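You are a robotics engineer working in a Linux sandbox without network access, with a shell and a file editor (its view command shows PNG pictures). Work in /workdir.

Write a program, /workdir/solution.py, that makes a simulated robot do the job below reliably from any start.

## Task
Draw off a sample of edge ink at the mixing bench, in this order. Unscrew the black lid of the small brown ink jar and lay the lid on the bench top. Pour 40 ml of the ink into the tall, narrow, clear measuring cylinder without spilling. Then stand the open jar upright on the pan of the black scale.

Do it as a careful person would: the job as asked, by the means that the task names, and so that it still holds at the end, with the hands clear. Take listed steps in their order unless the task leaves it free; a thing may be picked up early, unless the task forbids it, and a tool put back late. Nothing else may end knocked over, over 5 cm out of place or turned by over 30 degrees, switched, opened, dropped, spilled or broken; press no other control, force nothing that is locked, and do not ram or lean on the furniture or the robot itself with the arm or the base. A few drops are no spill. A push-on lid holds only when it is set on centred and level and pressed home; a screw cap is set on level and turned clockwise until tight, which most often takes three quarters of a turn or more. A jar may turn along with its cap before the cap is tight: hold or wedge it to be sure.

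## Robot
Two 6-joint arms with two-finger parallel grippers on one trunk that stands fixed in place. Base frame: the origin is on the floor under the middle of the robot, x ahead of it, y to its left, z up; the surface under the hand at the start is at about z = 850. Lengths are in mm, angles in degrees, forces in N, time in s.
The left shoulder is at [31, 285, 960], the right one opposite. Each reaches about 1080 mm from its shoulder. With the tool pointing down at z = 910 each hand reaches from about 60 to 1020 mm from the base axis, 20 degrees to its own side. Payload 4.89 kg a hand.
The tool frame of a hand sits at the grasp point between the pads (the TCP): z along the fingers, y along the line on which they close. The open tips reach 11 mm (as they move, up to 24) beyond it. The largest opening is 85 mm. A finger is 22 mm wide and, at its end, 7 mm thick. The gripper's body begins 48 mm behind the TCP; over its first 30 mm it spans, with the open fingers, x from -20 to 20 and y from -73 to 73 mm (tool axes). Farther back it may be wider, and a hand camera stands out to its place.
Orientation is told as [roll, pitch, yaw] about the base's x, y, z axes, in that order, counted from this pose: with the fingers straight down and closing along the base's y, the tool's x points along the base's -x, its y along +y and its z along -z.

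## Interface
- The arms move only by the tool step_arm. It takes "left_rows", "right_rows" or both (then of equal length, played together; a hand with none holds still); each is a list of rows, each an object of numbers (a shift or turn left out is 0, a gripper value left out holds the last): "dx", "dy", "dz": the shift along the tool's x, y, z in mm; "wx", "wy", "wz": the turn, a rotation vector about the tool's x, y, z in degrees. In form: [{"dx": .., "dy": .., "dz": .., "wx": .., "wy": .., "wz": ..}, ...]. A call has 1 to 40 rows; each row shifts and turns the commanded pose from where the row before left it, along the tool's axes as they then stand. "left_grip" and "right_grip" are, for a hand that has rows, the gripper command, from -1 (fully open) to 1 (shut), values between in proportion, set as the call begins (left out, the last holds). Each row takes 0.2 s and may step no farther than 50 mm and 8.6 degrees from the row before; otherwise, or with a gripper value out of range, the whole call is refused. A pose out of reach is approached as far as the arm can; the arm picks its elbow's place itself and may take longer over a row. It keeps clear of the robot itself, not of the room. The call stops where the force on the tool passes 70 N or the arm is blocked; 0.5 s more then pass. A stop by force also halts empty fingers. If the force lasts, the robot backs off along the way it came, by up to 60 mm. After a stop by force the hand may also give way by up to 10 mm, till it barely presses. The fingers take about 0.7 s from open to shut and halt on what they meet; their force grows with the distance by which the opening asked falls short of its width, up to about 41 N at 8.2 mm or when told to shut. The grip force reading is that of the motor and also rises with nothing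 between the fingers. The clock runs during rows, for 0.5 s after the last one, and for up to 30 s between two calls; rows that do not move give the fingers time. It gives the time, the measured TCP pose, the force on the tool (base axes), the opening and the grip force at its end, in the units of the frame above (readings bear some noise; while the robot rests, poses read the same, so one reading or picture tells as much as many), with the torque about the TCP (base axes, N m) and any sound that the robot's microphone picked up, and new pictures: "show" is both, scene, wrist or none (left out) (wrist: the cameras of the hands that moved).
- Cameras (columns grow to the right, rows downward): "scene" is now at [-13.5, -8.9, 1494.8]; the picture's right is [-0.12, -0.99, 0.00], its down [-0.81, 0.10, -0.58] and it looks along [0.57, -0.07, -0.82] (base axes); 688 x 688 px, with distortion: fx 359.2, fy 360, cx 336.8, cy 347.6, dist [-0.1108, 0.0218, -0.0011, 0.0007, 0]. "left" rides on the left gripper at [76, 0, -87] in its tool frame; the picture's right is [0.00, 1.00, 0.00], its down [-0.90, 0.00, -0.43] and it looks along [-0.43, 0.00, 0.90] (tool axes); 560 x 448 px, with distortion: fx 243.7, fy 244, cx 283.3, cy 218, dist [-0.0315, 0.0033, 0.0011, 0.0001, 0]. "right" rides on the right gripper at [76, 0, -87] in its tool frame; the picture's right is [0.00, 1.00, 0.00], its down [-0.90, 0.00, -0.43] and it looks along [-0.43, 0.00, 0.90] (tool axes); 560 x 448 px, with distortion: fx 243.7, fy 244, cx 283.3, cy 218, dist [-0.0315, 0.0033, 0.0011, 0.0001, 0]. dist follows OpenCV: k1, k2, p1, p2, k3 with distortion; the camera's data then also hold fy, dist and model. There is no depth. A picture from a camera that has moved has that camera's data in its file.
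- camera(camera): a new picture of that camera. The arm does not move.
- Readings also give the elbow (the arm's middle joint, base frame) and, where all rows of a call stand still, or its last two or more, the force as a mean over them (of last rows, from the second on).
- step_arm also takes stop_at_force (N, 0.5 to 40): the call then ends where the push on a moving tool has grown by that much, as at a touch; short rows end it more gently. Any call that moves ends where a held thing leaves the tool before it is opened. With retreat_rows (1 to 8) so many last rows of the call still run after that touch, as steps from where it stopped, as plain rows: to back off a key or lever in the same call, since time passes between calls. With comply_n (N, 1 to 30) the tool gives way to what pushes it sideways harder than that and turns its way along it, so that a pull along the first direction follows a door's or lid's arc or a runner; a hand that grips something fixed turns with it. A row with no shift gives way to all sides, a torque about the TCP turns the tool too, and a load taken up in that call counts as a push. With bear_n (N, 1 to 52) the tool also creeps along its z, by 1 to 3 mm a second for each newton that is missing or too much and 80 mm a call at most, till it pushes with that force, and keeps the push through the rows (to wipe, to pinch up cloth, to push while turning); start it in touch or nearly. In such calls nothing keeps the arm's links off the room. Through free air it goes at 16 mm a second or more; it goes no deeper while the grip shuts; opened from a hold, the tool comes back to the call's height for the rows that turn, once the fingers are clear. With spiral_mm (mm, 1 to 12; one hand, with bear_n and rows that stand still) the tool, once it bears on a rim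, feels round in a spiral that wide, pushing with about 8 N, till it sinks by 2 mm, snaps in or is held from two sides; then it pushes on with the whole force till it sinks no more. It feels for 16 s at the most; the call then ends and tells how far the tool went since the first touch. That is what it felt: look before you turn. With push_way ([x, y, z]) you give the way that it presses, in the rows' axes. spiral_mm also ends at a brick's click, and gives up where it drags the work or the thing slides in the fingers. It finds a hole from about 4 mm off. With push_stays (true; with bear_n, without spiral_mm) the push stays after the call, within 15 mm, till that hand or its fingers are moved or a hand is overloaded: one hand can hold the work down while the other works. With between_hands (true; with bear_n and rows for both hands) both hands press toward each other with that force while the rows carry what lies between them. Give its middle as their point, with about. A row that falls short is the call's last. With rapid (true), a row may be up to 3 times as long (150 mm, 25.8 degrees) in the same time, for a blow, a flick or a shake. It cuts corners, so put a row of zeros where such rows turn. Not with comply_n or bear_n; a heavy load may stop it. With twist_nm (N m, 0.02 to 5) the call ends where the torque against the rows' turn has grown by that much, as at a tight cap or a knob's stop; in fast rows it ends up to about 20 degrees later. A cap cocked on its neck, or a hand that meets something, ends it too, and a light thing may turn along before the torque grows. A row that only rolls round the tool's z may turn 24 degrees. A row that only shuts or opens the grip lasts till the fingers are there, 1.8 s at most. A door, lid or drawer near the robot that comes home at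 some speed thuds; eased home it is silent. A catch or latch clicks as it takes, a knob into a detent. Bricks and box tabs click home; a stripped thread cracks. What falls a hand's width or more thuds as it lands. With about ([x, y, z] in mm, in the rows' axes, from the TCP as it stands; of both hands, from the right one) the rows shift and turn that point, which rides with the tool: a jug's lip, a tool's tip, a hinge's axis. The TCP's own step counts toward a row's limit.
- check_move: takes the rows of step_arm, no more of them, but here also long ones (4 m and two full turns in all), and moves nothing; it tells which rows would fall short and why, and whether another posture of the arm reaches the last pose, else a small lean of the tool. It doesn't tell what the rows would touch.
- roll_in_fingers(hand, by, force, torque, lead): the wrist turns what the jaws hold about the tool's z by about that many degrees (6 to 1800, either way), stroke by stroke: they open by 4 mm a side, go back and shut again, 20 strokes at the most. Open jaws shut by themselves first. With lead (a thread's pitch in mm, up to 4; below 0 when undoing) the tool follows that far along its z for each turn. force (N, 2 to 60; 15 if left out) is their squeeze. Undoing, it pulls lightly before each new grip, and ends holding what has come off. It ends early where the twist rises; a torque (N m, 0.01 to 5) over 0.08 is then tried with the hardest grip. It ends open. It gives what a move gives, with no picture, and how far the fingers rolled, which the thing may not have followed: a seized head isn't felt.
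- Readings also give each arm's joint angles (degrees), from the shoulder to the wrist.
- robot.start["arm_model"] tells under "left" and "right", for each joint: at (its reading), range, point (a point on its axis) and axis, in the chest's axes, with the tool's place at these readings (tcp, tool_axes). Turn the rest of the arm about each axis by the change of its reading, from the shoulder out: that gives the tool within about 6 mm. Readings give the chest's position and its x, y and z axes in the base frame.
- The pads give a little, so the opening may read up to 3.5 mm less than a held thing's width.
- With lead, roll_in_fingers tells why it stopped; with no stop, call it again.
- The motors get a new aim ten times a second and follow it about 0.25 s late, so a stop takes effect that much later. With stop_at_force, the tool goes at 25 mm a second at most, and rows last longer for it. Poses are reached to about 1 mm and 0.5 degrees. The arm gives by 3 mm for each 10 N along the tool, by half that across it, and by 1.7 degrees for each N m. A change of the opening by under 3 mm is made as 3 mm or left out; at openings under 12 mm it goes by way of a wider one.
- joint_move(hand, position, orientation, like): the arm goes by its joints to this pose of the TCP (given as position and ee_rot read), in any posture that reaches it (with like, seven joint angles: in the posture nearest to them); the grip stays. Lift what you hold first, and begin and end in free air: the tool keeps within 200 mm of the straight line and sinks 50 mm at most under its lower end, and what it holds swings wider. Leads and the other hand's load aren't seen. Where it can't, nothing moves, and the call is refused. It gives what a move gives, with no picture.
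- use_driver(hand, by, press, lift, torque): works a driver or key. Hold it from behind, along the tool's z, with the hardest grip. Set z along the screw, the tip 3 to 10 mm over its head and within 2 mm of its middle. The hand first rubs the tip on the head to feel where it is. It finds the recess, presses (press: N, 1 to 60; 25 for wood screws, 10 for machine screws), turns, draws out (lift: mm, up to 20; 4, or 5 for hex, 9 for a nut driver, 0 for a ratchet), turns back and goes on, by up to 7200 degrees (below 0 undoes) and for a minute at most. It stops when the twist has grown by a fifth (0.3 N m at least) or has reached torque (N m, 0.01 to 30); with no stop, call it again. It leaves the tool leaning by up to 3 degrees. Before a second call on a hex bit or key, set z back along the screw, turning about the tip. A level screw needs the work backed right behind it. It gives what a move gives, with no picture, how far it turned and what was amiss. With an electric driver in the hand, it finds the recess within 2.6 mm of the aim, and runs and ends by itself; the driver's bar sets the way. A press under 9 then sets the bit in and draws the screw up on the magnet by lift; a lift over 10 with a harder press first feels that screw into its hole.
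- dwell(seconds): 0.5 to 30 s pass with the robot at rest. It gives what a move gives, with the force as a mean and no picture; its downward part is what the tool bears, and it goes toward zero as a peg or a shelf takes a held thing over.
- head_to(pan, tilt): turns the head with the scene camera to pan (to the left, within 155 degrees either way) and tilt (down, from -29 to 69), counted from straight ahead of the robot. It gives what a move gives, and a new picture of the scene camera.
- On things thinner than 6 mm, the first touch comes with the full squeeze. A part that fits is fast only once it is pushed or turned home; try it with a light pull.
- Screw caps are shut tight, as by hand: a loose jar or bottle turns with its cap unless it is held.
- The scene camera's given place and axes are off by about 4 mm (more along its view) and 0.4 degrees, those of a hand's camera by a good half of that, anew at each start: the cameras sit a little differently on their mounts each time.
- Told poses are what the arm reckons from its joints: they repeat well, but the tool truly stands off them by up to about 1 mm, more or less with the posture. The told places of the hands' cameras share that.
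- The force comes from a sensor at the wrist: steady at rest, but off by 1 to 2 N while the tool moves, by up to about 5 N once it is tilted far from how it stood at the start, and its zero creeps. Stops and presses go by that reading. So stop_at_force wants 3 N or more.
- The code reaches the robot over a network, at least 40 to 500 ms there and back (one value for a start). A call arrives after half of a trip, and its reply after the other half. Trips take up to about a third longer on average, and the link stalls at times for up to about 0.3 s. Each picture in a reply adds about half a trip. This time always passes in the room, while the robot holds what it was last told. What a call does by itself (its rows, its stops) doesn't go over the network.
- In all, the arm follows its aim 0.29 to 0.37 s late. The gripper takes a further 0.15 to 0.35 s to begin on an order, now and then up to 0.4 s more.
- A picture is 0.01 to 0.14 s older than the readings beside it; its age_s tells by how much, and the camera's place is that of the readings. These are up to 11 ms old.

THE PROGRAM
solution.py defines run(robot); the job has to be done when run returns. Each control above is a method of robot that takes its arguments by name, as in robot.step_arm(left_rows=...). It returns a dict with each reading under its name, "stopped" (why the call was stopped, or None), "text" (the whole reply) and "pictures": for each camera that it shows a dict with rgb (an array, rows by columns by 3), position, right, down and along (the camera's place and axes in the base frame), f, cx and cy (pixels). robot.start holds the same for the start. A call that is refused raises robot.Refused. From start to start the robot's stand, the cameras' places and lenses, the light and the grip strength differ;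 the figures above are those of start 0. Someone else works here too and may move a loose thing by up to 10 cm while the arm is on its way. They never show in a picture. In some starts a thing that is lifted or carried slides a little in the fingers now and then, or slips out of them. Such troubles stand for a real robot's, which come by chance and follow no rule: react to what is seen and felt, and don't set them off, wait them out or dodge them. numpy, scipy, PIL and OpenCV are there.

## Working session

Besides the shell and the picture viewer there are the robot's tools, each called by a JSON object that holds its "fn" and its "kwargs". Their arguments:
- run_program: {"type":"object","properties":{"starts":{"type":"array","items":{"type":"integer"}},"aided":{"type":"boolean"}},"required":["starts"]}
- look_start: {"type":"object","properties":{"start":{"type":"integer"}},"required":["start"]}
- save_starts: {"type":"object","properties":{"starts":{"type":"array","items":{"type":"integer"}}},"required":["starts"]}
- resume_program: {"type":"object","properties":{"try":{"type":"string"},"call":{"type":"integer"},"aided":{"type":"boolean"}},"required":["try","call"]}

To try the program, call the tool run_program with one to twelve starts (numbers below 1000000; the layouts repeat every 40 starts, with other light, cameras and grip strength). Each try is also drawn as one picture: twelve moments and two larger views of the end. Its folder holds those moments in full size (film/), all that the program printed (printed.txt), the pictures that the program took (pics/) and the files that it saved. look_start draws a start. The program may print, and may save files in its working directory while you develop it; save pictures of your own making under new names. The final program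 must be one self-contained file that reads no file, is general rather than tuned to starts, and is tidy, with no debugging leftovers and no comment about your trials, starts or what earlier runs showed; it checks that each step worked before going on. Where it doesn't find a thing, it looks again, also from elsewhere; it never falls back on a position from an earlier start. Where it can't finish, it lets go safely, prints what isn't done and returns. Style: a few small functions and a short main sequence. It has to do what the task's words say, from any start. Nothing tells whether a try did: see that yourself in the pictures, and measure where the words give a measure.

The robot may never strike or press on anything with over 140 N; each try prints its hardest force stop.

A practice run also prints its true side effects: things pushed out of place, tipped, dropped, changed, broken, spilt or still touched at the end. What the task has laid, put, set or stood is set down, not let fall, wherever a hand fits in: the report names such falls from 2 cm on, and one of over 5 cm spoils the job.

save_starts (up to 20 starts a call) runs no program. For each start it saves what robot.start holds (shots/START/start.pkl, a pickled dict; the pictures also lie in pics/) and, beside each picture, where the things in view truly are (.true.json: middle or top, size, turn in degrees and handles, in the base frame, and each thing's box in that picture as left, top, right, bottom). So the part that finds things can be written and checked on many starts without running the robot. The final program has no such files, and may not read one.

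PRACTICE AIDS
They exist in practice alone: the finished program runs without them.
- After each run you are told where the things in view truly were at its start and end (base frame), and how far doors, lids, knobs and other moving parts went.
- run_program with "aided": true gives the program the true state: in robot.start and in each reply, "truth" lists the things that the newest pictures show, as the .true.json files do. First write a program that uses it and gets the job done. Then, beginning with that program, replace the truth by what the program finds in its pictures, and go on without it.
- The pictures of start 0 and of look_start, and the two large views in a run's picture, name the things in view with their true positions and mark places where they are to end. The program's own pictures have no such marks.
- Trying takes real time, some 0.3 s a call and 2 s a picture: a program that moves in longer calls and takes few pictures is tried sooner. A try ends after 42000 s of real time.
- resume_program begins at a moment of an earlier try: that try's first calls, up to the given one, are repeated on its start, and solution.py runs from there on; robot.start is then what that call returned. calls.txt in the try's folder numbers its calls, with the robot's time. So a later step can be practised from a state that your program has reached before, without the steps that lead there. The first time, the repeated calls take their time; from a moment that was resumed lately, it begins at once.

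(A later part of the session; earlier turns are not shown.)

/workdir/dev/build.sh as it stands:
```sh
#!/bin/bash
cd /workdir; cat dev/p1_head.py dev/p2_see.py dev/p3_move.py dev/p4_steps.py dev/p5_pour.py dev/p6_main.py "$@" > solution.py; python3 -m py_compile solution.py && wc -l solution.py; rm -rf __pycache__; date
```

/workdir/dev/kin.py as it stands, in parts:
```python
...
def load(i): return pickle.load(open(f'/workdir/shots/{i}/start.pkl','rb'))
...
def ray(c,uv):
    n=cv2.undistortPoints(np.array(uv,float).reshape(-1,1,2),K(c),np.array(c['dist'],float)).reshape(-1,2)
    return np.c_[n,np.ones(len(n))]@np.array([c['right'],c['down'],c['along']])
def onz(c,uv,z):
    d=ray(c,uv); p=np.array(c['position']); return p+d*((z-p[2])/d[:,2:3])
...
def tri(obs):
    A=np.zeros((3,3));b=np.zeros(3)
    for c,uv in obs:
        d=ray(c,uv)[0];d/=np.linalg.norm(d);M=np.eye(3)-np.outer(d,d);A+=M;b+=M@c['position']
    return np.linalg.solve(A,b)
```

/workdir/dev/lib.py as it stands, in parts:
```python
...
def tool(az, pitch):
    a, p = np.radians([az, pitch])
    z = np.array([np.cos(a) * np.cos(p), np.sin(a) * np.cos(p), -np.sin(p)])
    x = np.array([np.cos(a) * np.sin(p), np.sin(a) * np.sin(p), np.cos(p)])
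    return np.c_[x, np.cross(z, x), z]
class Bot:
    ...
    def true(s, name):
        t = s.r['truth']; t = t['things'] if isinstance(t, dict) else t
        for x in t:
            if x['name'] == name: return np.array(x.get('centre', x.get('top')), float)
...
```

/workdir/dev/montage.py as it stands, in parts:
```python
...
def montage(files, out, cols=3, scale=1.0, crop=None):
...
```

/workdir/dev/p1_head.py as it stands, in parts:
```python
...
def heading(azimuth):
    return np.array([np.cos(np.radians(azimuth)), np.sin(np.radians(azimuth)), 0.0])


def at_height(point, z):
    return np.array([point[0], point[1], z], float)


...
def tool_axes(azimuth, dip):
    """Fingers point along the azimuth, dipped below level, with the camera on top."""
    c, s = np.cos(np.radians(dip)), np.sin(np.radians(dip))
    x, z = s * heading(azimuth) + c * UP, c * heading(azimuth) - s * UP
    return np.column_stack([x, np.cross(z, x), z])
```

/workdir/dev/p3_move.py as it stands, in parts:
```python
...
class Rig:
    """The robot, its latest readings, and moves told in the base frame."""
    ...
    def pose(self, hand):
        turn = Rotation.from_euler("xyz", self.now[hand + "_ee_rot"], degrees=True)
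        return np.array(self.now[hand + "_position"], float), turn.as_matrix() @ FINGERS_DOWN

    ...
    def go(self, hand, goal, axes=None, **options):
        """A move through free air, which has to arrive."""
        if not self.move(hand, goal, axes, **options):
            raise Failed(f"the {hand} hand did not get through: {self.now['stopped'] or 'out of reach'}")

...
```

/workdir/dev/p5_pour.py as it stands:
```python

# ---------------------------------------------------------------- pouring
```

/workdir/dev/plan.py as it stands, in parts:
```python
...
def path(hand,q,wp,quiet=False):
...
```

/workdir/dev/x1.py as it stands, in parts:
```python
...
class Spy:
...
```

```bash
cd /workdir && cat dev/p3_move.py dev/p4_steps.py dev/x1.py dev/x2.py
```

```text
# ---------------------------------------------------------------- moving

class Rig:
    """The robot, its latest readings, and moves told in the base frame."""

    def __init__(self, robot):
        self.robot, self.now, self.aims = robot, dict(robot.start), {}

    def pose(self, hand):
        turn = Rotation.from_euler("xyz", self.now[hand + "_ee_rot"], degrees=True)
        return np.array(self.now[hand + "_position"], float), turn.as_matrix() @ FINGERS_DOWN

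    def force(self, hand):
        return np.array(self.now[hand + "_wrist_force"], float)

    def holds(self, hand, radius):
        return abs(self.now[hand + "_width"] - 2 * radius + 1) < 3.5

    def look(self, *cameras):
        return [View(self.robot.camera(camera=name)["pictures"][name]) for name in cameras]

    def step(self, hand, rows, **options):
        """Play rows in the tool's axes; tell whether they ran to their end."""
        rows = [dict(zip(("dx", "dy", "dz", "wx", "wy", "wz"), map(float, row))) for row in rows]
        self.now = self.robot.step_arm(**{hand + "_rows": rows}, **options)
        if self.now["stopped"] or any(any(row.values()) for row in rows):
            self.aims.pop(hand, None)
        return not self.now["stopped"]

    def grip(self, hand, command):
        self.step(hand, [np.zeros(6)], **{hand + "_grip": command})

    def move(self, hand, goal, axes=None, speed=150.0, spin=25.0, **options):
        """Go straight to a pose, easing in and out; tell whether the hand got there."""
        start, start_axes = self.pose(hand)
        if hand in self.aims:
            start = (start + self.aims[hand][0]) / 2
            start_axes = Rotation.from_matrix([start_axes, self.aims[hand][1]]).mean().as_matrix()
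        axes = start_axes if axes is None else axes
        shift, turn = goal - start, Rotation.from_matrix(start_axes.T @ axes).as_rotvec(degrees=True)
        count = max(1, int(np.ceil(5 * max(np.linalg.norm(shift) / speed, np.linalg.norm(turn) / spin))))
        share = np.linspace(0, 1, count + 1)
        if "stop_at_force" not in options:
            share = share ** 2 * (3 - 2 * share)
        rows = [part * np.r_[Rotation.from_rotvec(-done * turn, degrees=True).apply(start_axes.T @ shift), turn]
                for done, part in zip(share, np.diff(share))]
        if not all(self.step(hand, rows[k:k + 40], **options) for k in range(0, count, 40)):
            return False
        self.aims[hand] = (np.array(goal, float), axes)
        return np.linalg.norm(self.pose(hand)[0] - goal) < 6

    def go(self, hand, goal, axes=None, **options):
        """A move through free air, which has to arrive."""
        if not self.move(hand, goal, axes, **options):
            raise Failed(f"the {hand} hand did not get through: {self.now['stopped'] or 'out of reach'}")

    def rise(self, hand, z, **options):
        self.go(hand, at_height(self.pose(hand)[0], z), **options)

    def set_down(self, hand, touch):
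        """Lower what the hand holds until it is borne; touch is where the hand should then be."""
        self.go(hand, touch + 25 * UP, speed=80)
        self.move(hand, touch - 12 * UP, speed=10, stop_at_force=4)
        return bool(self.now["stopped"])


# ---------------------------------------------------------------- finding

def hover(rig, target, azimuth=GRIP_AZIMUTH, z=CLEAR):
    """Bring the right hand, fingers down, over a place by a way that clears everything."""
    if rig.pose("right")[0][2] < CLEAR - 10:
        rig.rise("right", CLEAR)
    rig.go("right", at_height(target, z), tool_axes(azimuth, 90))


def find(rig, name, match, near, half=130.0, views=None):
    """Locate a thing, from more places and over more of the bench if it doesn't show at once."""
    place, score = locate(match, views or rig.look("right"), near, half)
    for shift in ((0, 0, 0), (-60, -90, 0), (90, 60, 0)):
        if score > 0.45:
            break
        hover(rig, near + shift, 180.0, CLEAR + 120)
        place, score = locate(match, rig.look("right"), near, max(half, 250.0))
    if score <= 0.45:
        raise Failed(f"the {name} was not found")
    return place


# ---------------------------------------------------------------- jar and lid

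def take_jar(rig, jar, match=match_lid):
    """Grip the jar's body with the left hand while the right camera watches from above."""
    axes = tool_axes(GRIP_AZIMUTH, GRIP_DIP)
    for _ in range(5):
        grasp = at_height(jar, BENCH + GRIP_HEIGHT)
        rig.go("left", at_height(grasp - 100 * axes[:, 2], BENCH + 170), axes)
        hover(rig, jar)
        for stand_off in (100, 55, 0, None):
            seen = find(rig, "jar", match, jar) if stand_off is not None else jar
            moved, jar = apart(seen, jar) > 12, seen
            if moved or stand_off is None:
                break
            grasp = at_height(jar, BENCH + GRIP_HEIGHT)
            guard = {} if stand_off == 100 else {"speed": 25, "stop_at_force": 6}
            if not rig.move("left", grasp - stand_off * axes[:, 2], axes, **guard):
                moved = True
                break
        if not moved:
            rig.grip("left", 1)
            if rig.holds("left", JAR_RADIUS):
                across = axes[:, 1]
                return jar + across * (across @ (rig.pose("left")[0] - jar))
            rig.grip("left", -1)
        back_off(rig)
    raise Failed("the jar could not be gripped")


def back_off(rig):
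    """Draw the open left hand back along its fingers, then up."""
    position, axes = rig.pose("left")
    rig.go("left", position - 70 * axes[:, 2], speed=80)
    rig.rise("left", max(BENCH + 170, position[2]))


def make_room(rig, jar, cylinder):
    """Shift the held jar if the turning hand would come near the cylinder."""
    if apart(jar, cylinder) > 150:
        return jar
    shift, position = -75 * heading(GRIP_AZIMUTH), rig.pose("left")[0]
    rig.rise("left", position[2] + 25, speed=50)
    if not rig.set_down("left", position + shift):
        raise Failed("the jar could not be set down clear of the cylinder")
    return jar + shift


def unscrew(rig, lid):
    """Undo the lid stroke by stroke, until a light pull meets no resistance."""
    stroke = 80.0
    start_axes = tool_axes(GRIP_AZIMUTH - stroke / 2, 90)
    hover(rig, lid, GRIP_AZIMUTH - stroke / 2)
    rig.go("right", lid + 40 * UP)
    lid = lid + 3 * UP
    for _ in range(14):
        if not rig.move("right", lid, start_axes, speed=25, stop_at_force=10):
            raise Failed("the fingers could not be set round the lid")
        slack = rig.force("right")
        rig.grip("right", 1)
        if not rig.holds("right", LID_RADIUS):
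            raise Failed("the lid could not be gripped")
        rise = THREAD_PITCH * stroke / 360
        rig.step("right", [np.array([0, 0, -rise, 0, 0, -stroke]) / 8] * 8)
        lid = lid + rise * UP + 0.2 * at_height(rig.force("right") - slack, 0)
        rig.step("right", [(0, 0, -1, 0, 0, 0)] * 3)
        if (slack - rig.force("right"))[2] < 2 and rig.move("right", lid + 20 * UP, speed=10, stop_at_force=5):
            return
        rig.grip("right", -1)
        rig.step("right", [(0, 0, 0, 0, 0, stroke / 4)] * 4)
    raise Failed("the lid did not come off")


def lay_lid(rig, spot):
    """Lay the held lid on the bench and check that it lies there."""
    hover(rig, spot, -140.0)
    borne = rig.set_down("right", at_height(spot, BENCH + LID_HEIGHT + 3))
    if not (borne and rig.holds("right", LID_RADIUS) and rig.pose("right")[0][2] < BENCH + 35):
        raise Failed("the lid could not be laid on the bench")
    rig.grip("right", -1)
    rig.rise("right", CLEAR)
    find(rig, "laid lid", match_lid, at_height(spot, BENCH + LID_HEIGHT), 30.0)

import pickle, time
np.set_printoptions(precision=1, suppress=True, linewidth=170)
class Spy:
    def __init__(s, robot): s.r = robot; s.start = robot.start; s.Refused = robot.Refused; s.n = 0
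    def __getattr__(s, k):
        def call(**a):
            r = getattr(s.r, k)(**a); s.n += 1
            if k == 'camera': pickle.dump((s.last, r), open(f'c{s.n:03d}_{a["camera"]}.pkl', 'wb'))
            elif k in ('step_arm', 'dwell'):
                s.last = {q: v for q, v in r.items() if q != 'pictures'}
                if r.get('pictures'): pickle.dump((s.last, r), open(f'c{s.n:03d}_both.pkl', 'wb'))
                h = 'left' if 'left_rows' in a else 'right'
                snd = [l for l in r['text'].split('\n') if 'sound' in l]
                print('#', s.n, r['time_s'], h[0], r[h + '_position'], r[h + '_ee_rot'], 'F', r[h + '_wrist_force'], 'w', r[h + '_width'], (r['stopped'] or '')[:110], snd or '')
            return r
        return call
    last = None
_locate = locate
def locate(match, views, middle, half, step=4.0):
    p, s = _locate(match, views, middle, half, step)
    if hasattr(match, '__name__'): print('  locate', match.__name__, p, round(s, 2))
    return p, s
def run(robot):
    rig = Rig(Spy(robot))
    views = [View(p) for p in robot.start["pictures"].values()]
    jar = find(rig, "jar", match_lid, at_height(WORK_MIDDLE, LID_TOP), WORK_HALF, views)
    cyl = find(rig, "cylinder", match_cylinder, at_height(WORK_MIDDLE, FOOT_TOP), WORK_HALF, views)
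    for v in views: print('free', locate_free_spot(v, cyl + (20, -240, 0), 70))
    spot, room = locate_free_spot(View(robot.start['pictures']['right']), cyl + (20, -240, 0), 70)
    jar = take_jar(rig, jar)
    cyl = find(rig, "cylinder", match_cylinder, cyl, views=rig.look('right', 'scene'))
    jar = make_room(rig, jar, cyl)
    unscrew(rig, jar)
    lay_lid(rig, spot)
    p, A = rig.pose('left')
    held, s = locate_mouth(rig.look('left')[0], p, A, np.r_[A.T @ (at_height(jar, BENCH + JAR_HEIGHT) - p), GRIP_DIP])
    print('held', held, s)
    hover(rig, cyl + (60, -60, 0), 180, CLEAR + 60)
    cyl = find(rig, "cylinder", match_cylinder, cyl)
    hover(rig, cyl + (200, -300, 0), 180, CLEAR + 100)
    rig.rise('left', 1100, speed=60)
    rig.go('left', at_height(cyl - 90 * heading(-120), 1100), speed=60)
    p, A = rig.pose('left')
    print('held', locate_mouth(rig.look('left')[0], p, A, held))
    hover(rig, cyl + (330, -260, 0), -120 - 90, CLEAR)
    pan, s = locate_pan(rig.look('right'), at_height(cyl + (400, -150, 0), SCALE_TOP), 150); print('pan', pan, s)
    rig.rise('left', 1170, speed=60)
    d = pan[:2] - (60, 420); az = np.degrees(np.arctan2(d[1], d[0]) + np.arcsin(366 / np.linalg.norm(d))) - 88
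    hover(rig, pan + (-60, -170, 0), -120, CLEAR)
    rig.go('left', at_height(pan - 100 * heading(az), 1170), tool_axes(az, GRIP_DIP), speed=80)
    rig.go('left', at_height(pan, 990), speed=80)
    pan, s = locate_pan(rig.look('right'), pan, 130); print('pan', pan, s)
    p, A = rig.pose('left')
    print('held', locate_mouth(rig.look('left')[0], p, A, held))
    print('borne', rig.set_down('left', at_height(pan, SCALE_TOP + GRIP_HEIGHT)))
    rig.grip('left', -1)
    back_off(rig)
    rig.go('left', at_height(pan - 170 * heading(az), 1020))
    rig.look('left', 'right')
```

```bash
cd /workdir && cat dev/kin.py dev/plan.py dev/lib.py dev/montage.py; ls runs/009_start1 runs/009_start1/film runs/009_start3/pics
```

```text
import numpy as np, pickle, cv2
from scipy.spatial.transform import Rotation as Rot
from scipy.optimize import least_squares
def load(i): return pickle.load(open(f'/workdir/shots/{i}/start.pkl','rb'))
S=load(0); AM=S['arm_model']; CH=np.array(S['chest position'])
def fk(hand,q,pts=False):
    m=AM[hand]; R=np.eye(3); t=np.zeros(3); P=[]; A=[]
    for i in range(7):
        a=np.array(m['axis'][i]); p=np.array(m['point'][i])
        P.append(R@p+t+CH); A.append(R@a)
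        if not a.any(): continue
        Ri=Rot.from_rotvec(a/np.linalg.norm(a)*np.radians(q[i]-m['at'][i])).as_matrix()
        t=R@(p-Ri@p)+t; R=R@Ri
    pos=R@np.array(m['tcp'])+t+CH; Rt=R@np.array(m['tool_axes']).T
    return (pos,Rt,P,A) if pts else (pos,Rt)
def ik(hand,pos,R,q0):
    def f(q):
        p,Rt=fk(hand,q); return np.r_[p-pos,200*Rot.from_matrix(R.T@Rt).as_rotvec(),q[2]]
    r=least_squares(f,q0,method='lm'); return r.x,np.abs(r.fun).max()
def tool(az,pitch):
    a,p=np.radians([az,pitch]); z=np.array([np.cos(a)*np.cos(p),np.sin(a)*np.cos(p),-np.sin(p)])
    x=np.array([np.cos(a)*np.sin(p),np.sin(a)*np.sin(p),np.cos(p)]); return np.c_[x,np.cross(z,x),z]
def K(c): return np.array([[c['f'],0,c['cx']],[0,c['fy'],c['cy']],[0,0,1.]])
def ray(c,uv):
    n=cv2.undistortPoints(np.array(uv,float).reshape(-1,1,2),K(c),np.array(c['dist'],float)).reshape(-1,2)
    return np.c_[n,np.ones(len(n))]@np.array([c['right'],c['down'],c['along']])
def onz(c,uv,z):
    d=ray(c,uv); p=np.array(c['position']); return p+d*((z-p[2])/d[:,2:3])
def proj(c,P):
    X=(np.reshape(P,(-1,3))-c['position'])@np.array([c['right'],c['down'],c['along']]).T
    return cv2.projectPoints(X,np.zeros(3),np.zeros(3),K(c),np.array(c['dist'],float))[0].reshape(-1,2)
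def tri(obs):
    A=np.zeros((3,3));b=np.zeros(3)
    for c,uv in obs:
        d=ray(c,uv)[0];d/=np.linalg.norm(d);M=np.eye(3)-np.outer(d,d);A+=M;b+=M@c['position']
    return np.linalg.solve(A,b)
import sys; sys.path.insert(0,'/workdir/dev')
from kin import *
from lib import *
np.set_printoptions(precision=0,suppress=True,linewidth=170)
L=lambda f: pickle.load(open(f+'.pkl','rb'))
def pose(r,h): return np.array(r[h+'_position']),Rot.from_euler('xyz',r[h+'_ee_rot'],degrees=True).as_matrix()@DOWN
def path(hand,q,wp,quiet=False):
    for (p1,R1) in wp:
        p1=np.array(p1,float)
        p0,R0=fk(hand,q); w=Rot.from_matrix(R0.T@R1).as_rotvec()
        mx=0;m6=999
        for s in np.linspace(0,1,25):
            qn,e=ik(hand,p0+(p1-p0)*s,R0@Rot.from_rotvec(w*s).as_matrix(),q); mx=max(mx,np.abs(qn-q).max()); q=qn; m6=min(m6,abs(q[5]))
        PP=fk(hand,q,True)[2]
        if not quiet: print(p1,q,round(e,1),'maxdq',round(mx),'min6',round(m6),'elb',PP[3],'w1',PP[4],'w2',PP[5],'wc',p1-242*R1[:,2])
    return q
import pickle
import numpy as np
import cv2
from scipy.spatial.transform import Rotation as Rot
np.set_printoptions(precision=2, suppress=True, linewidth=160)
DOWN = np.diag([-1.0, 1.0, -1.0])
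UP = np.array([0, 0, 1.0])
def tool(az, pitch):
    a, p = np.radians([az, pitch])
    z = np.array([np.cos(a) * np.cos(p), np.sin(a) * np.cos(p), -np.sin(p)])
    x = np.array([np.cos(a) * np.sin(p), np.sin(a) * np.sin(p), np.cos(p)])
    return np.c_[x, np.cross(z, x), z]
class Bot:
    def __init__(s, robot):
        s.robot = robot; s.r = robot.start; s.n = 0
    def pose(s, h):
        return np.array(s.r[h + '_position'], float), Rot.from_euler('xyz', s.r[h + '_ee_rot'], degrees=True).as_matrix() @ DOWN
    def rows(s, h, p1, R1=None, step=40, turn=7):
        p0, R0 = s.pose(h)
        R1 = R0 if R1 is None else R1
        w = Rot.from_matrix(R0.T @ R1).as_rotvec()
        n = int(np.ceil(max(np.linalg.norm(p1 - p0) / step, np.degrees(np.linalg.norm(w)) / turn, 1)))
        out = []
        for k in range(n):
            d = (R0 @ Rot.from_rotvec(w * k / n).as_matrix()).T @ (np.array(p1) - p0) / n
            out.append(dict(zip(('dx', 'dy', 'dz', 'wx', 'wy', 'wz'), map(float, np.r_[d, np.degrees(w) / n]))))
        return out
    def move(s, h, p1, R1=None, step=40, turn=7, **kw):
        rows = s.rows(h, np.array(p1, float), R1, step, turn)
        for k in range(0, len(rows), 40):
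            s.r = s.robot.step_arm(**{h + '_rows': rows[k:k + 40]}, **kw)
            if s.r['stopped']:
                print('STOPPED', s.r['stopped']); break
        s.log(h, np.array(p1))
    def grip(s, h, g):
        s.r = s.robot.step_arm(**{h + '_rows': [{}], h + '_grip': g}); s.log(h)
    def log(s, h, aim=None):
        r = s.r
        print(r['time_s'], h, 'aim', aim, 'pos', r[h + '_position'], r[h + '_ee_rot'], 'F', r[h + '_wrist_force'], 'T', r[h + '_ft_torque'], 'w', r[h + '_width'], r[h + '_grip_force'], 'q', r[h + '_joint angles'])
    def pic(s, cam, name=None):
        s.r = {**s.r, **s.robot.camera(camera=cam)}
        c = s.r['pictures'][cam]
        if name:
            pickle.dump(s.r, open(name + '.pkl', 'wb'))
        return c
    def true(s, name):
        t = s.r['truth']; t = t['things'] if isinstance(t, dict) else t
        for x in t:
            if x['name'] == name: return np.array(x.get('centre', x.get('top')), float)
CAM_AT = np.array([76.0, 0, -87])
CAM_AXES = np.array([[0, 1, 0], [-0.902, 0, -0.4315], [-0.4315, 0, 0.902]]).T
def side_pose(at, az, dip, s):
    a, p = np.radians([az, dip])
    along = np.array([np.cos(a) * np.cos(p), np.sin(a) * np.cos(p), -np.sin(p)])
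    right = s * np.array([np.cos(a) * np.sin(p), np.sin(a) * np.sin(p), np.cos(p)])
    R = Rot.from_matrix(np.c_[right, np.cross(along, right), along] @ CAM_AXES.T).as_matrix()
    return at - R @ CAM_AT, R
def head(az):
    return np.array([np.cos(np.radians(az)), np.sin(np.radians(az)), 0])
import sys, cv2, numpy as np
def montage(files, out, cols=3, scale=1.0, crop=None):
    ims=[]
    for f in files:
        im=cv2.imread(f) if isinstance(f,str) else f
        if crop: im=im[crop[1]:crop[3],crop[0]:crop[2]]
        ims.append(cv2.resize(im,None,fx=scale,fy=scale,interpolation=cv2.INTER_CUBIC if scale>1 else cv2.INTER_AREA))
    h=max(i.shape[0] for i in ims); w=max(i.shape[1] for i in ims)
    rows=(len(ims)+cols-1)//cols
    M=np.zeros((rows*h,cols*w,3),np.uint8)
    for k,i in enumerate(ims):
        M[k//cols*h:k//cols*h+i.shape[0],k%cols*w:k%cols*w+i.shape[1]]=i
    cv2.imwrite(out,M)
runs/009_start1:
c003_right.pkl
calls.txt
film
film.png
pics
printed.txt
solution.py

runs/009_start1/film:
00_0s.png
01_0s.png
02_7s.png
03_7s.png
04_7s.png
05_7s.png
06_13s.png
07_13s.png
08_13s.png
09_13s.png
10_14s.png
11_14s.png

runs/009_start3/pics:
000_left.json
000_left.png
000_right.json
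000_right.png
000_scene.json
000_scene.png
004_right.json
004_right.png
007_right.json
007_right.png
009_right.json
009_right.png
013_right.json
013_right.png
014_scene.json
014_scene.png
057_right.json
057_right.png
058_left.json
058_left.png
061_right.json
061_right.png
066_left.json
066_left.png
```

```bash
cd /workdir && cat runs/009_start1/printed.txt | cut -c1-220; echo; tail -25 runs/009_start3/printed.txt | cut -c1-260; echo; tail -12 runs/009_start2/printed.txt | cut -c1-260
```

```text
  locate match_lid [268.3 226.  928. ] 0.67
  locate match_cylinder [329.3  30.3 856. ] 0.58
free (array([ 419.3, -213.7,  850. ]), np.float64(89.44271909999159))
free (array([ 419.3, -215.7,  850. ]), np.float64(94.53041838477179))
free (array([ 419.3, -259.7,  850. ]), np.float64(52.839379254491625))
# 1 7.2 l [316.6, 309.7, 1019.6] [0.1, 74.2, 60.2] F [1.4, 7.6, -0.7] w 85.2  
# 2 10.8 r [268.3, 226.1, 1155.4] [-0.2, 0.1, 59.9] F [0.4, 0.3, 0.3] w 85.2  
  locate match_lid [272.  226.7 928. ] 0.91
# 4 12.7 l [317.3, 309.6, 987.6] [0.1, 74.2, 60.1] F [1.4, 7.5, -0.5] w 85.2  
# 5 13.8 l [318.3, 311.7, 989.9] [0.1, 74.1, 60.1] F [1.4, 7.9, -1.0] w 85.2  
Traceback (most recent call last):
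  File "solution.py", line 391, in run
    jar = take_jar(rig, jar)
  File "solution.py", line 302, in take_jar
    back_off(rig)
    ~~~~~~~~^^^^^
  File "solution.py", line 309, in back_off
    rig.go("left", position - 70 * axes[:, 2], speed=80)
    ~~~~~~^^^^^^^^^^^^^^^^^^^^^^^^^^^^^^^^^^^^^^^^^^^^^^
  File "solution.py", line 243, in go
    raise Failed(f"the {hand} hand did not get through: {self.now['stopped'] or 'out of reach'}")
<run_path>.Failed: the left hand did not get through: out of reach

# 42 86.2 r [469.3, -261.2, 867.0] [0.0, 0.0, 40.1] F [-0.3, -0.8, 1.4] w 84.6  
# 43 89.0 r [469.2, -261.0, 1155.2] [0.0, 0.0, 40.1] F [-0.2, -0.8, 0.7] w 84.6  
  locate match_lid [ 468.  -260.3  864. ] 0.87
held [ 36.2  -0.2 -13.4  16.7] 0.9317491054534912
# 46 92.1 r [437.3, -79.0, 1214.3] [-0.3, 0.0, 0.1] F [0.1, -1.3, 1.1] w 84.6  
  locate match_cylinder [376.3 -18.  856. ] 0.47
# 48 95.1 r [576.5, -318.8, 1255.1] [0.2, 0.0, -0.3] F [-0.3, -0.7, 0.5] w 84.6  
# 49 99.5 l [316.3, 177.6, 1100.3] [0.1, 74.0, 60.0] F [3.3, -0.4, -0.5] w 62.4  
# 50 103.2 l [421.5, 59.6, 1099.5] [0.1, 73.9, 60.0] F [2.7, 0.0, 0.0] w 62.0  
held (array([ 34.7,  -0.1, -15.3,  18.7]), np.float64(1.014370322227478))
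# 52 105.8 r [618.0, -301.4, 1215.1] [-0.1, 0.4, -13.1] F [0.4, -0.5, 1.1] w 84.6 stopped in row 5 (right hand): the arm was blocked (hand on something outside); the commanded pose is now the  
Traceback (most recent call last):
  File "solution.py", line 406, in run
    hover(rig, cyl + (330, -260, 0), -120 - 90, CLEAR)
    ~~~~~^^^^^^^^^^^^^^^^^^^^^^^^^^^^^^^^^^^^^^^^^^^^^
  File "solution.py", line 261, in hover
    rig.go("right", at_height(target, z), tool_axes(azimuth, 90))
    ~~~~~~^^^^^^^^^^^^^^^^^^^^^^^^^^^^^^^^^^^^^^^^^^^^^^^^^^^^^^^
  File "solution.py", line 243, in go
    raise Failed(f"the {hand} hand did not get through: {self.now['stopped'] or 'out of reach'}")
<run_path>.Failed: the right hand did not get through: stopped in row 5 (right hand): the arm was blocked (hand on something outside); the commanded pose is now the measured one

  File "<frozen runpy>", line 88, in _run_code
  File "solution.py", line 402, in run
    rig.rise('left', 1100, speed=60)
    ~~~~~~~~^^^^^^^^^^^^^^^^^^^^^^^^
  File "solution.py", line 246, in rise
    self.go(hand, at_height(self.pose(hand)[0], z), **options)
    ~~~~~~~^^^^^^^^^^^^^^^^^^^^^^^^^^^^^^^^^^^^^^^^^^^^^^^^^^^
  File "solution.py", line 243, in go
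    raise Failed(f"the {hand} hand did not get through: {self.now['stopped'] or 'out of reach'}")
<run_path>.Failed: the left hand did not get through: stopped in row 10 (left hand): the held thing left the tool; the commanded pose is now the measured one
```

```bash
cd /workdir && cat runs/009_start1/calls.txt | cut -c1-400; python3 -c "
import sys; sys.path.insert(0,'dev')
from montage import *
montage(['runs/009_start1/film/11_14s.png','runs/009_start3/film/'+sorted(__import__('os').listdir('runs/009_start3/film'))[-1]],'dev/m.png',2,1.0)
import cv2; print(cv2.imread('dev/m.png').shape)"; python3 -c "
import sys; sys.path.insert(0,'/workdir/dev')
from kin import *
for h in AM: print(h, AM[h])"
```

```text
1 7.2 s step_arm
2 10.8 s step_arm
3 11.1 s camera
4 12.7 s step_arm
5 13.8 s step_arm
(400, 1280, 3)
left {'at': [12.22, -17.68, 0.0, 71.88, 54.22, 89.99, 12.23], 'range': [[-170.0, 170.0], [-95.0, 112.0], [0.0, 0.0], [2.0, 164.0], [-66.0, 273.0], [-170.0, 170.0], [-175.0, 175.0]], 'point': [[60.0, 420.0, 0.0], [30.8, 285.1, 0.0], [30.8, 285.1, 0.0], [-67.6, 440.5, 404.9], [243.1, 373.2, 634.2], [216.3, 249.1, 634.2], [314.0, 227.9, 534.2]], 'axis': [[0.0, 0.0, -1.0], [0.2116, 0.9774, 0.0], [0.0, 0.0, 0.0], [0.2116, 0.9774, 0.0], [-0.2116, -0.9774, 0.0], [0.9774, -0.2116, 0.0003], [-0.0002, 0.0001, 1.0]], 'slides': [False, False, False, False, False, False, False], 'tcp': [314.0, 227.9, 392.2], 'tool_axes': [[-1.0, -0.0003, -0.0002], [-0.0003, 1.0, -0.0001], [0.0002, -0.0001, -1.0]]}
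right {'at': [28.41, -1.22, 0.0, 61.47, 60.27, 89.97, 28.4], 'range': [[-170.0, 170.0], [-95.0, 112.0], [0.0, 0.0], [2.0, 164.0], [-66.0, 273.0], [-170.0, 170.0], [-175.0, 175.0]], 'point': [[60.0, -420.0, 0.0], [-5.7, -298.6, 0.0], [-5.7, -298.6, 0.0], [48.7, -418.1, 424.9], [348.1, -256.2, 619.4], [287.6, -144.5, 619.4], [375.6, -96.9, 519.4]], 'axis': [[0.0, 0.0, 1.0], [-0.4758, 0.8795, 0.0], [0.0, 0.0, 0.0], [-0.4758, 0.8795, 0.0], [0.4758, -0.8795, 0.0], [-0.8795, -0.4758, -0.0003], [0.0, 0.0006, -1.0]], 'slides': [False, False, False, False, False, False, False], 'tcp': [375.6, -96.8, 377.4], 'tool_axes': [[-1.0, -0.0002, 0.0], [-0.0002, 1.0, 0.0006], [0.0, 0.0006, -1.0]]}
```

View /workdir/dev/m.png

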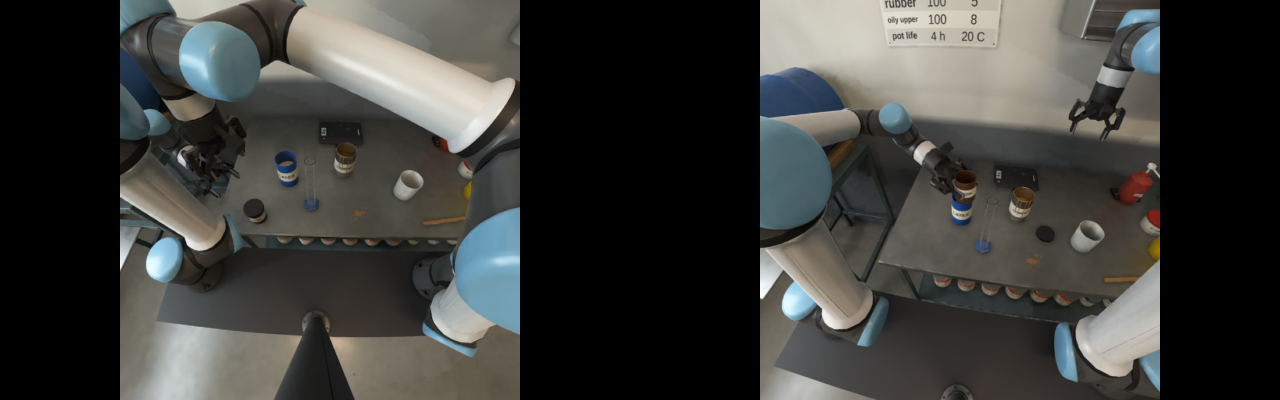

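View /workdir/runs/009_start1/film.png

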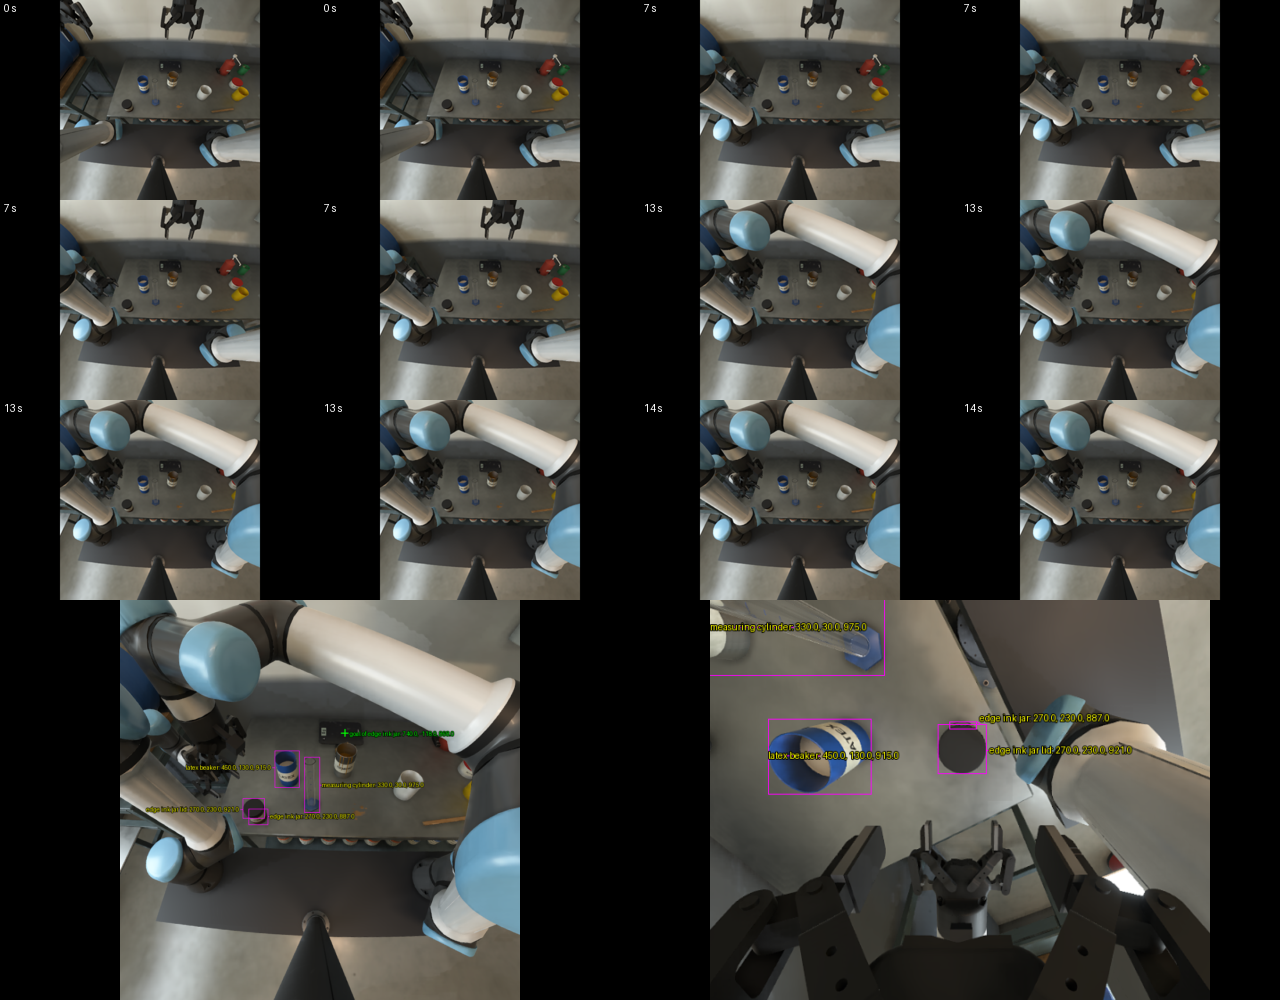

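```bash
cd /workdir && python3 -c "
import sys; sys.path.insert(0,'dev')
from montage import *
montage(['shots/0/pics/000_scene.png','shots/1/pics/000_scene.png'],'dev/m.png',2,1.0)"; python3 - <<'E'
import json
t=json.load(open('/workdir/shots/0/pics/000_scene.true.json'))
for x in (t['things'] if isinstance(t,dict) else t): print(x)
E
```

```text
{'name': 'edge ink jar', 'centre': [320.0, 180.0, 887.0], 'size': [64.0, 64.0, 75.0], 'yaw': -90.0, 'tilt': 0, 'foot_top_z': [850.0, 925.0], 'box': [199, 389, 236, 422]}
{'name': 'measuring cylinder', 'centre': [380.0, -20.0, 975.0], 'size': [66.0, 57.0, 250.0], 'yaw': 90.0, 'tilt': 0, 'foot_top_z': [850.0, 1100.0], 'box': [300, 279, 331, 385]}
{'name': 'mixing scale pan', 'top': [790.0, -168.0, 868.0], 'size': [146.0, 140.0], 'yaw': 180.0}
{'name': 'edge ink jar lid', 'centre': [320.0, 180.0, 921.0], 'size': [72.0, 71.0, 14.0], 'yaw': -90.0, 'tilt': 0, 'foot_top_z': [914.0, 928.0], 'box': [189, 371, 230, 409]}
```

View /workdir/dev/m.png

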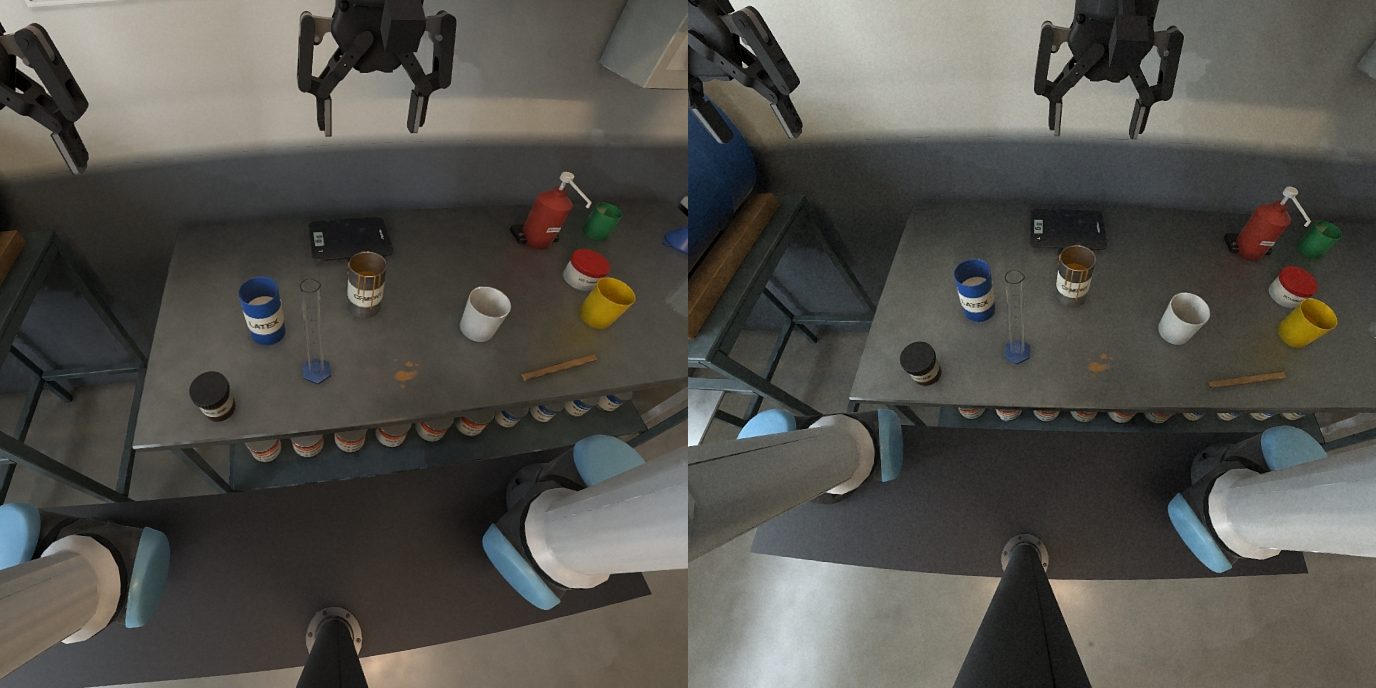

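```bash
cd /workdir && cat > dev/x3.py <<'E'
def rows_to(rig, hand, wps):
    p, A = rig.pose(hand); out = []
    for q, B in wps:
        out.append(dict(zip(("dx", "dy", "dz", "wx", "wy", "wz"), map(float, np.r_[A.T @ (q - p), Rotation.from_matrix(A.T @ B).as_rotvec(degrees=True)]))))
        p, A = q, B
    return out
def run(robot):
    rig = Rig(Spy(robot))
    jar = np.array([270., 230, 928])
    rig.go('left', at_height(jar - 100 * heading(-150), 1020), tool_axes(-150, 16))
    rig.go('right', np.array([300, -200, 1200.]), tool_axes(-120, 90))
    r = robot.head_to(pan=-30, tilt=20); pickle.dump(r['pictures']['scene'], open('hood.pkl', 'wb'))
    rig.go('left', at_height(jar, 885) - 100 * tool_axes(-150, 16)[:, 2])
    rig.go('left', at_height(jar, 885), speed=50)
    for az in (-150, -165, -135, -120):
        rig.go('left', at_height(jar, 885), tool_axes(az, 16))
        print('LEFT AZ', az, rig.now['left_joint angles'])
        for raz in (az + 20,):
            wps = [(at_height(jar + (0, -100, 0), 1155), tool_axes(raz, 90)), (at_height(jar + (0, -100, 0), 1000), tool_axes(raz, 90)), (at_height(jar, 1000), tool_axes(raz, 90)), (at_height(jar, 931), tool_axes(raz, 90)),
                   (at_height(jar, 931), tool_axes(raz - 40, 90)), (at_height(jar, 931), tool_axes(raz + 40, 90)), (at_height(jar, 1000), tool_axes(raz + 40, 90)), (at_height(jar, 1155), tool_axes(raz + 40, 90))]
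            r = robot.check_move(right_rows=rows_to(rig, 'right', wps))
            print({k: v for k, v in r.items() if k != 'pictures'})
    rig.go('left', at_height(jar, 885), tool_axes(-150, 16))
    for d in ((-1, 0, 0), (0, 1, 0), (-.7, .7, 0)):
        wps = [(at_height(jar + (50, -100, 0), 1155), tool_axes(-120, 90)), (at_height(jar + (50, -50, 0), 1000), tool_axes(-120, 90))]
        wps += [(at_height(jar + 20 * k * np.array(d), 1000), tool_axes(-120, 90)) for k in range(0, 7)]
        print(d, robot.check_move(right_rows=rows_to(rig, 'right', wps))['text'][:900])
E
dev/build.sh dev/x1.py dev/x3.py
```

```text
410 solution.py
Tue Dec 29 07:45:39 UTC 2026
```

{"fn": "run_program", "kwargs": {"starts": [1]}}

```text
start 1: the program ran to its end; ended at 26 s after 17 calls; force stops 0; side effects: none; picture: runs/010_start1/film.png
truly, at the start (base frame, mm): edge ink jar middle [270.0, 230.0, 887.0], turned -90.0 degrees; measuring cylinder middle [330.0, 30.0, 975.0], turned 90.0 degrees; mixing scale pan top [740.0, -118.0, 868.0], turned 180.0 degrees; cement can middle [500.0, -100.0, 915.0], turned -90.0 degrees; edge ink jar lid middle [270.0, 230.0, 921.0], turned -90.0 degrees
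truly, at the end (base frame, mm): edge ink jar middle [270.0, 230.0, 887.0], turned -90.0 degrees; measuring cylinder middle [330.0, 30.0, 975.0], turned 90.0 degrees; mixing scale pan top [740.0, -118.0, 868.0], turned 180.0 degrees; edge ink jar lid middle [270.0, 230.0, 921.0], turned -90.0 degrees; latex beaker middle [450.0, 130.0, 915.0], turned -90.0 degrees; mixing cup middle [400.0, -350.0, 895.0], turned -90.0 degrees; cement can middle [500.0, -100.0, 915.0], turned -90.0 degrees
truly, parts that move: mixing scale tare button slides from 0 (shut) to 2 (open) mm: -0 at the start, -0 to -0 on the way, -0 at the end
  
LEFT AZ -165 [-0.8, 22.1, 0.0, 119.3, 68.0, 76.0, 4.2]
{'stopped': None, 'text': 'right hand would fall short: row 3, 4, 5, 6, 7, 8 (row 3: the arm would meet the other arm; short by 69.0 mm and 0.0 degrees; no clear posture reaches the last pose from here)', 'right hand would fall short': 'row 3, 4, 5, 6, 7, 8 (row 3: the arm would meet the other arm; short by 69.0 mm and 0.0 degrees; no clear posture reaches the last pose from here)'}
# 7 19.7 l [269.8, 229.6, 885.0] [0.3, 74.2, 45.3] F [1.3, 8.3, -1.2] w 85.2  
LEFT AZ -135 [-16.9, 14.0, 0.0, 132.3, 74.1, 63.2, 8.3]
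{'stopped': None, 'text': 'right hand would fall short: row 3, 7, 8 (row 3: the arm would meet the other arm; short by 13.0 mm and 0.0 degrees; no clear posture reaches the last pose from here; it does with the tool turned by [-4.0, 14.0, 0.0] degrees about the base axes)', 'right hand would fall short': 'row 3, 7, 8 (row 3: the arm would meet the other arm; short by 13.0 mm and 0.0 degrees; no clear posture reaches the last pose from here; it does with the tool turned by [-4.0, 14.0, 0.0] degrees about the base axes)'}
# 8 21.6 l [270.6, 229.6, 885.0] [0.4, 74.3, 60.2] F [1.0, 7.6, -1.1] w 85.2  
LEFT AZ -120 [-26.1, 8.6, 0.0, 140.1, 77.4, 57.7, 10.3]
{'stopped': None, 'text': 'right hand would fall short: row 4, 5, 6, 8 (row 4: the arm would meet the other arm; short by 56.0 mm and 0.0 degrees; no clear posture reaches the last pose from here; it does with the tool turned by [4.0, 14.0, 0.0] degrees about the base axes)', 'right hand would fall short': 'row 4, 5, 6, 8 (row 4: the arm would meet the other arm; short by 56.0 mm and 0.0 degrees; no clear posture reaches the last pose from here; it does with the tool turned by [4.0, 14.0, 0.0] degrees about the base axes)'}
# 9 24.2 l [269.3, 230.6, 884.9] [0.2, 73.8, 30.2] F [1.6, 8.4, -0.5] w 85.2  
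(-1, 0, 0) right hand would fall short: row 3, 4, 5, 6, 7, 8, 9 (row 3: the arm would meet the other arm; short by 31.0 mm and 0.0 degrees; no clear posture reaches the last pose from here)
(0, 1, 0) right hand would fall short: row 3, 4, 5, 6, 7, 8, 9 (row 3: the arm would meet the other arm; short by 31.0 mm and 0.0 degrees; no clear posture reaches the last pose from here; it does with the tool turned by [7.0, 13.0, 0.0] degrees about the base axes)
(-0.7, 0.7, 0) right hand would fall short: row 3, 4, 5, 6, 7, 8, 9 (row 3: the arm would meet the other arm; short by 31.0 mm and 0.0 degrees; no clear posture reaches the last pose from here)
```

```bash
cd /workdir && cut -c1-330 runs/010_start1/printed.txt | head -9; ls runs/010_start1/pics
```

```text
# 1 4.0 l [356.7, 280.2, 1019.8] [0.7, 74.1, 30.6] F [1.4, 8.0, -0.6] w 85.2  
# 2 7.6 r [299.9, -200.1, 1200.6] [-0.1, -0.1, 60.0] F [0.1, 0.3, 0.5] w 85.2  
# 3 11.3 l [353.3, 278.0, 912.4] [0.7, 74.2, 30.5] F [1.6, 8.3, -0.7] w 85.2  
# 4 14.2 l [269.8, 229.7, 885.1] [0.7, 74.0, 30.5] F [1.3, 8.2, -0.1] w 85.2  
# 5 15.3 l [270.0, 229.8, 885.2] [-0.9, 73.8, 29.1] F [1.8, 7.6, -0.7] w 85.2  
LEFT AZ -150 [-8.5, 18.3, 0.0, 125.3, 70.9, 69.4, 6.0]
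{'stopped': None, 'text': 'right hand would fall short: row 3, 4, 7, 8 (row 3: the arm would meet the other arm; short by 43.0 mm and 0.0 degrees; no clear posture reaches the last pose from here; it does with the tool turned by [21.0, 21.0, 0.0] degrees about the base axes)', 'right hand would fall short': 'row 3, 4, 7, 8 (row 
# 6 17.3 l [270.6, 230.7, 884.5] [0.2, 73.9, 15.6] F [1.4, 7.8, -0.5] w 85.2  
LEFT AZ -165 [-0.8, 22.1, 0.0, 119.3, 68.0, 76.0, 4.2]
000_left.json
000_left.png
000_right.json
000_right.png
000_scene.json
000_scene.png
004_scene.json
004_scene.png
```

```bash
cd /workdir && python3 -c "
import pickle,cv2
c=pickle.load(open('runs/010_start1/hood.pkl','rb')); cv2.imwrite('dev/m.png',c['rgb'][...,::-1])"
```

```text
(no output)
```

View /workdir/dev/m.png

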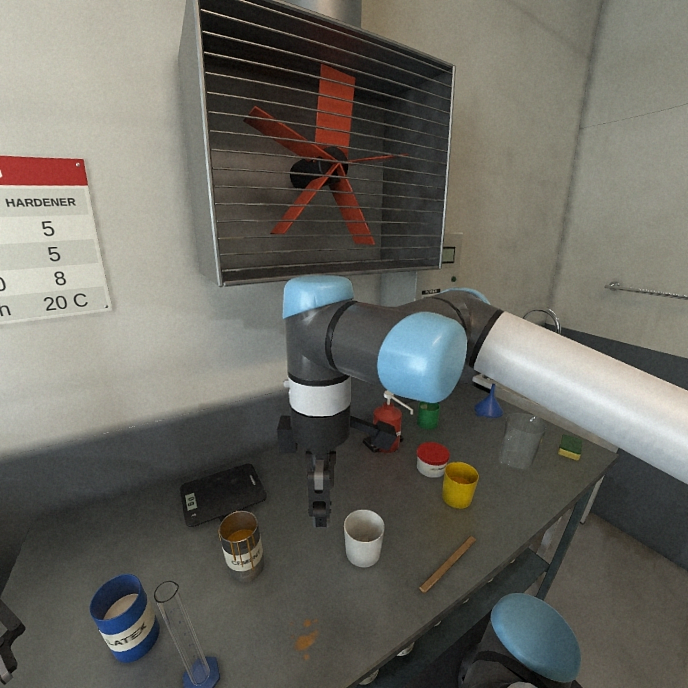

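```bash
cd /workdir && python3 - <<'E'
import sys; sys.path.insert(0,'dev')
from plan import *
c=pickle.load(open('runs/010_start1/hood.pkl','rb'))
c0=dict(load(0)['pictures']['scene']); c0['position']=np.array(c0['position'])+(-50,50,0)
print(tri([(c,(201,270)),(c0,(600,62))]), tri([(c,(220,285)),(c0,(645,87))]))
def onx(c,uv,x):
    d=ray(c,uv)[0]; p=np.array(c['position']); return p+d*(x-p[0])/d[0]
b=onx(c,(201,270),900); print(b)
print(onz(c,(220,285),b[2]), onz(c,(441,267),b[2]))
for x in (650,700,750): print(onx(c,(220,285),x),onx(c,(441,267),x),onx(c,(454,66),x))
q=np.array(load(0)['right_joint angles'])
q=path('right',q,[((577,-319,1255),tool(180,90)),((618,-301,1215),tool(167,90))])
E
```

```text
[  32.  -44. 1507.] [  19.  -44. 1507.]
[ 900. -154. 1461.]
[[ 595. -148. 1461.]] [[ 628. -749. 1461.]]
[ 650. -157. 1453.] [ 650. -774. 1458.] [ 650. -766. 1967.]
[ 700. -165. 1446.] [ 700. -829. 1451.] [ 700. -821. 1999.]
[ 750. -174. 1439.] [ 750. -885. 1445.] [ 750. -876. 2031.]
[ 577. -319. 1255.] [-4.  5.  0. 69. 73. 90. -4.] 0.0 maxdq 2 min6 90 elb [  95. -415. 1384.] w1 [ 469. -439. 1497.] w2 [ 477. -313. 1497.] wc [ 577. -319. 1497.]
[ 618. -301. 1215.] [-2. 10.  0. 69. 79. 90. 11.] 0.0 maxdq 1 min6 90 elb [ 131. -415. 1379.] w1 [ 515. -425. 1457.] w2 [ 518. -298. 1457.] wc [ 618. -301. 1457.]
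```

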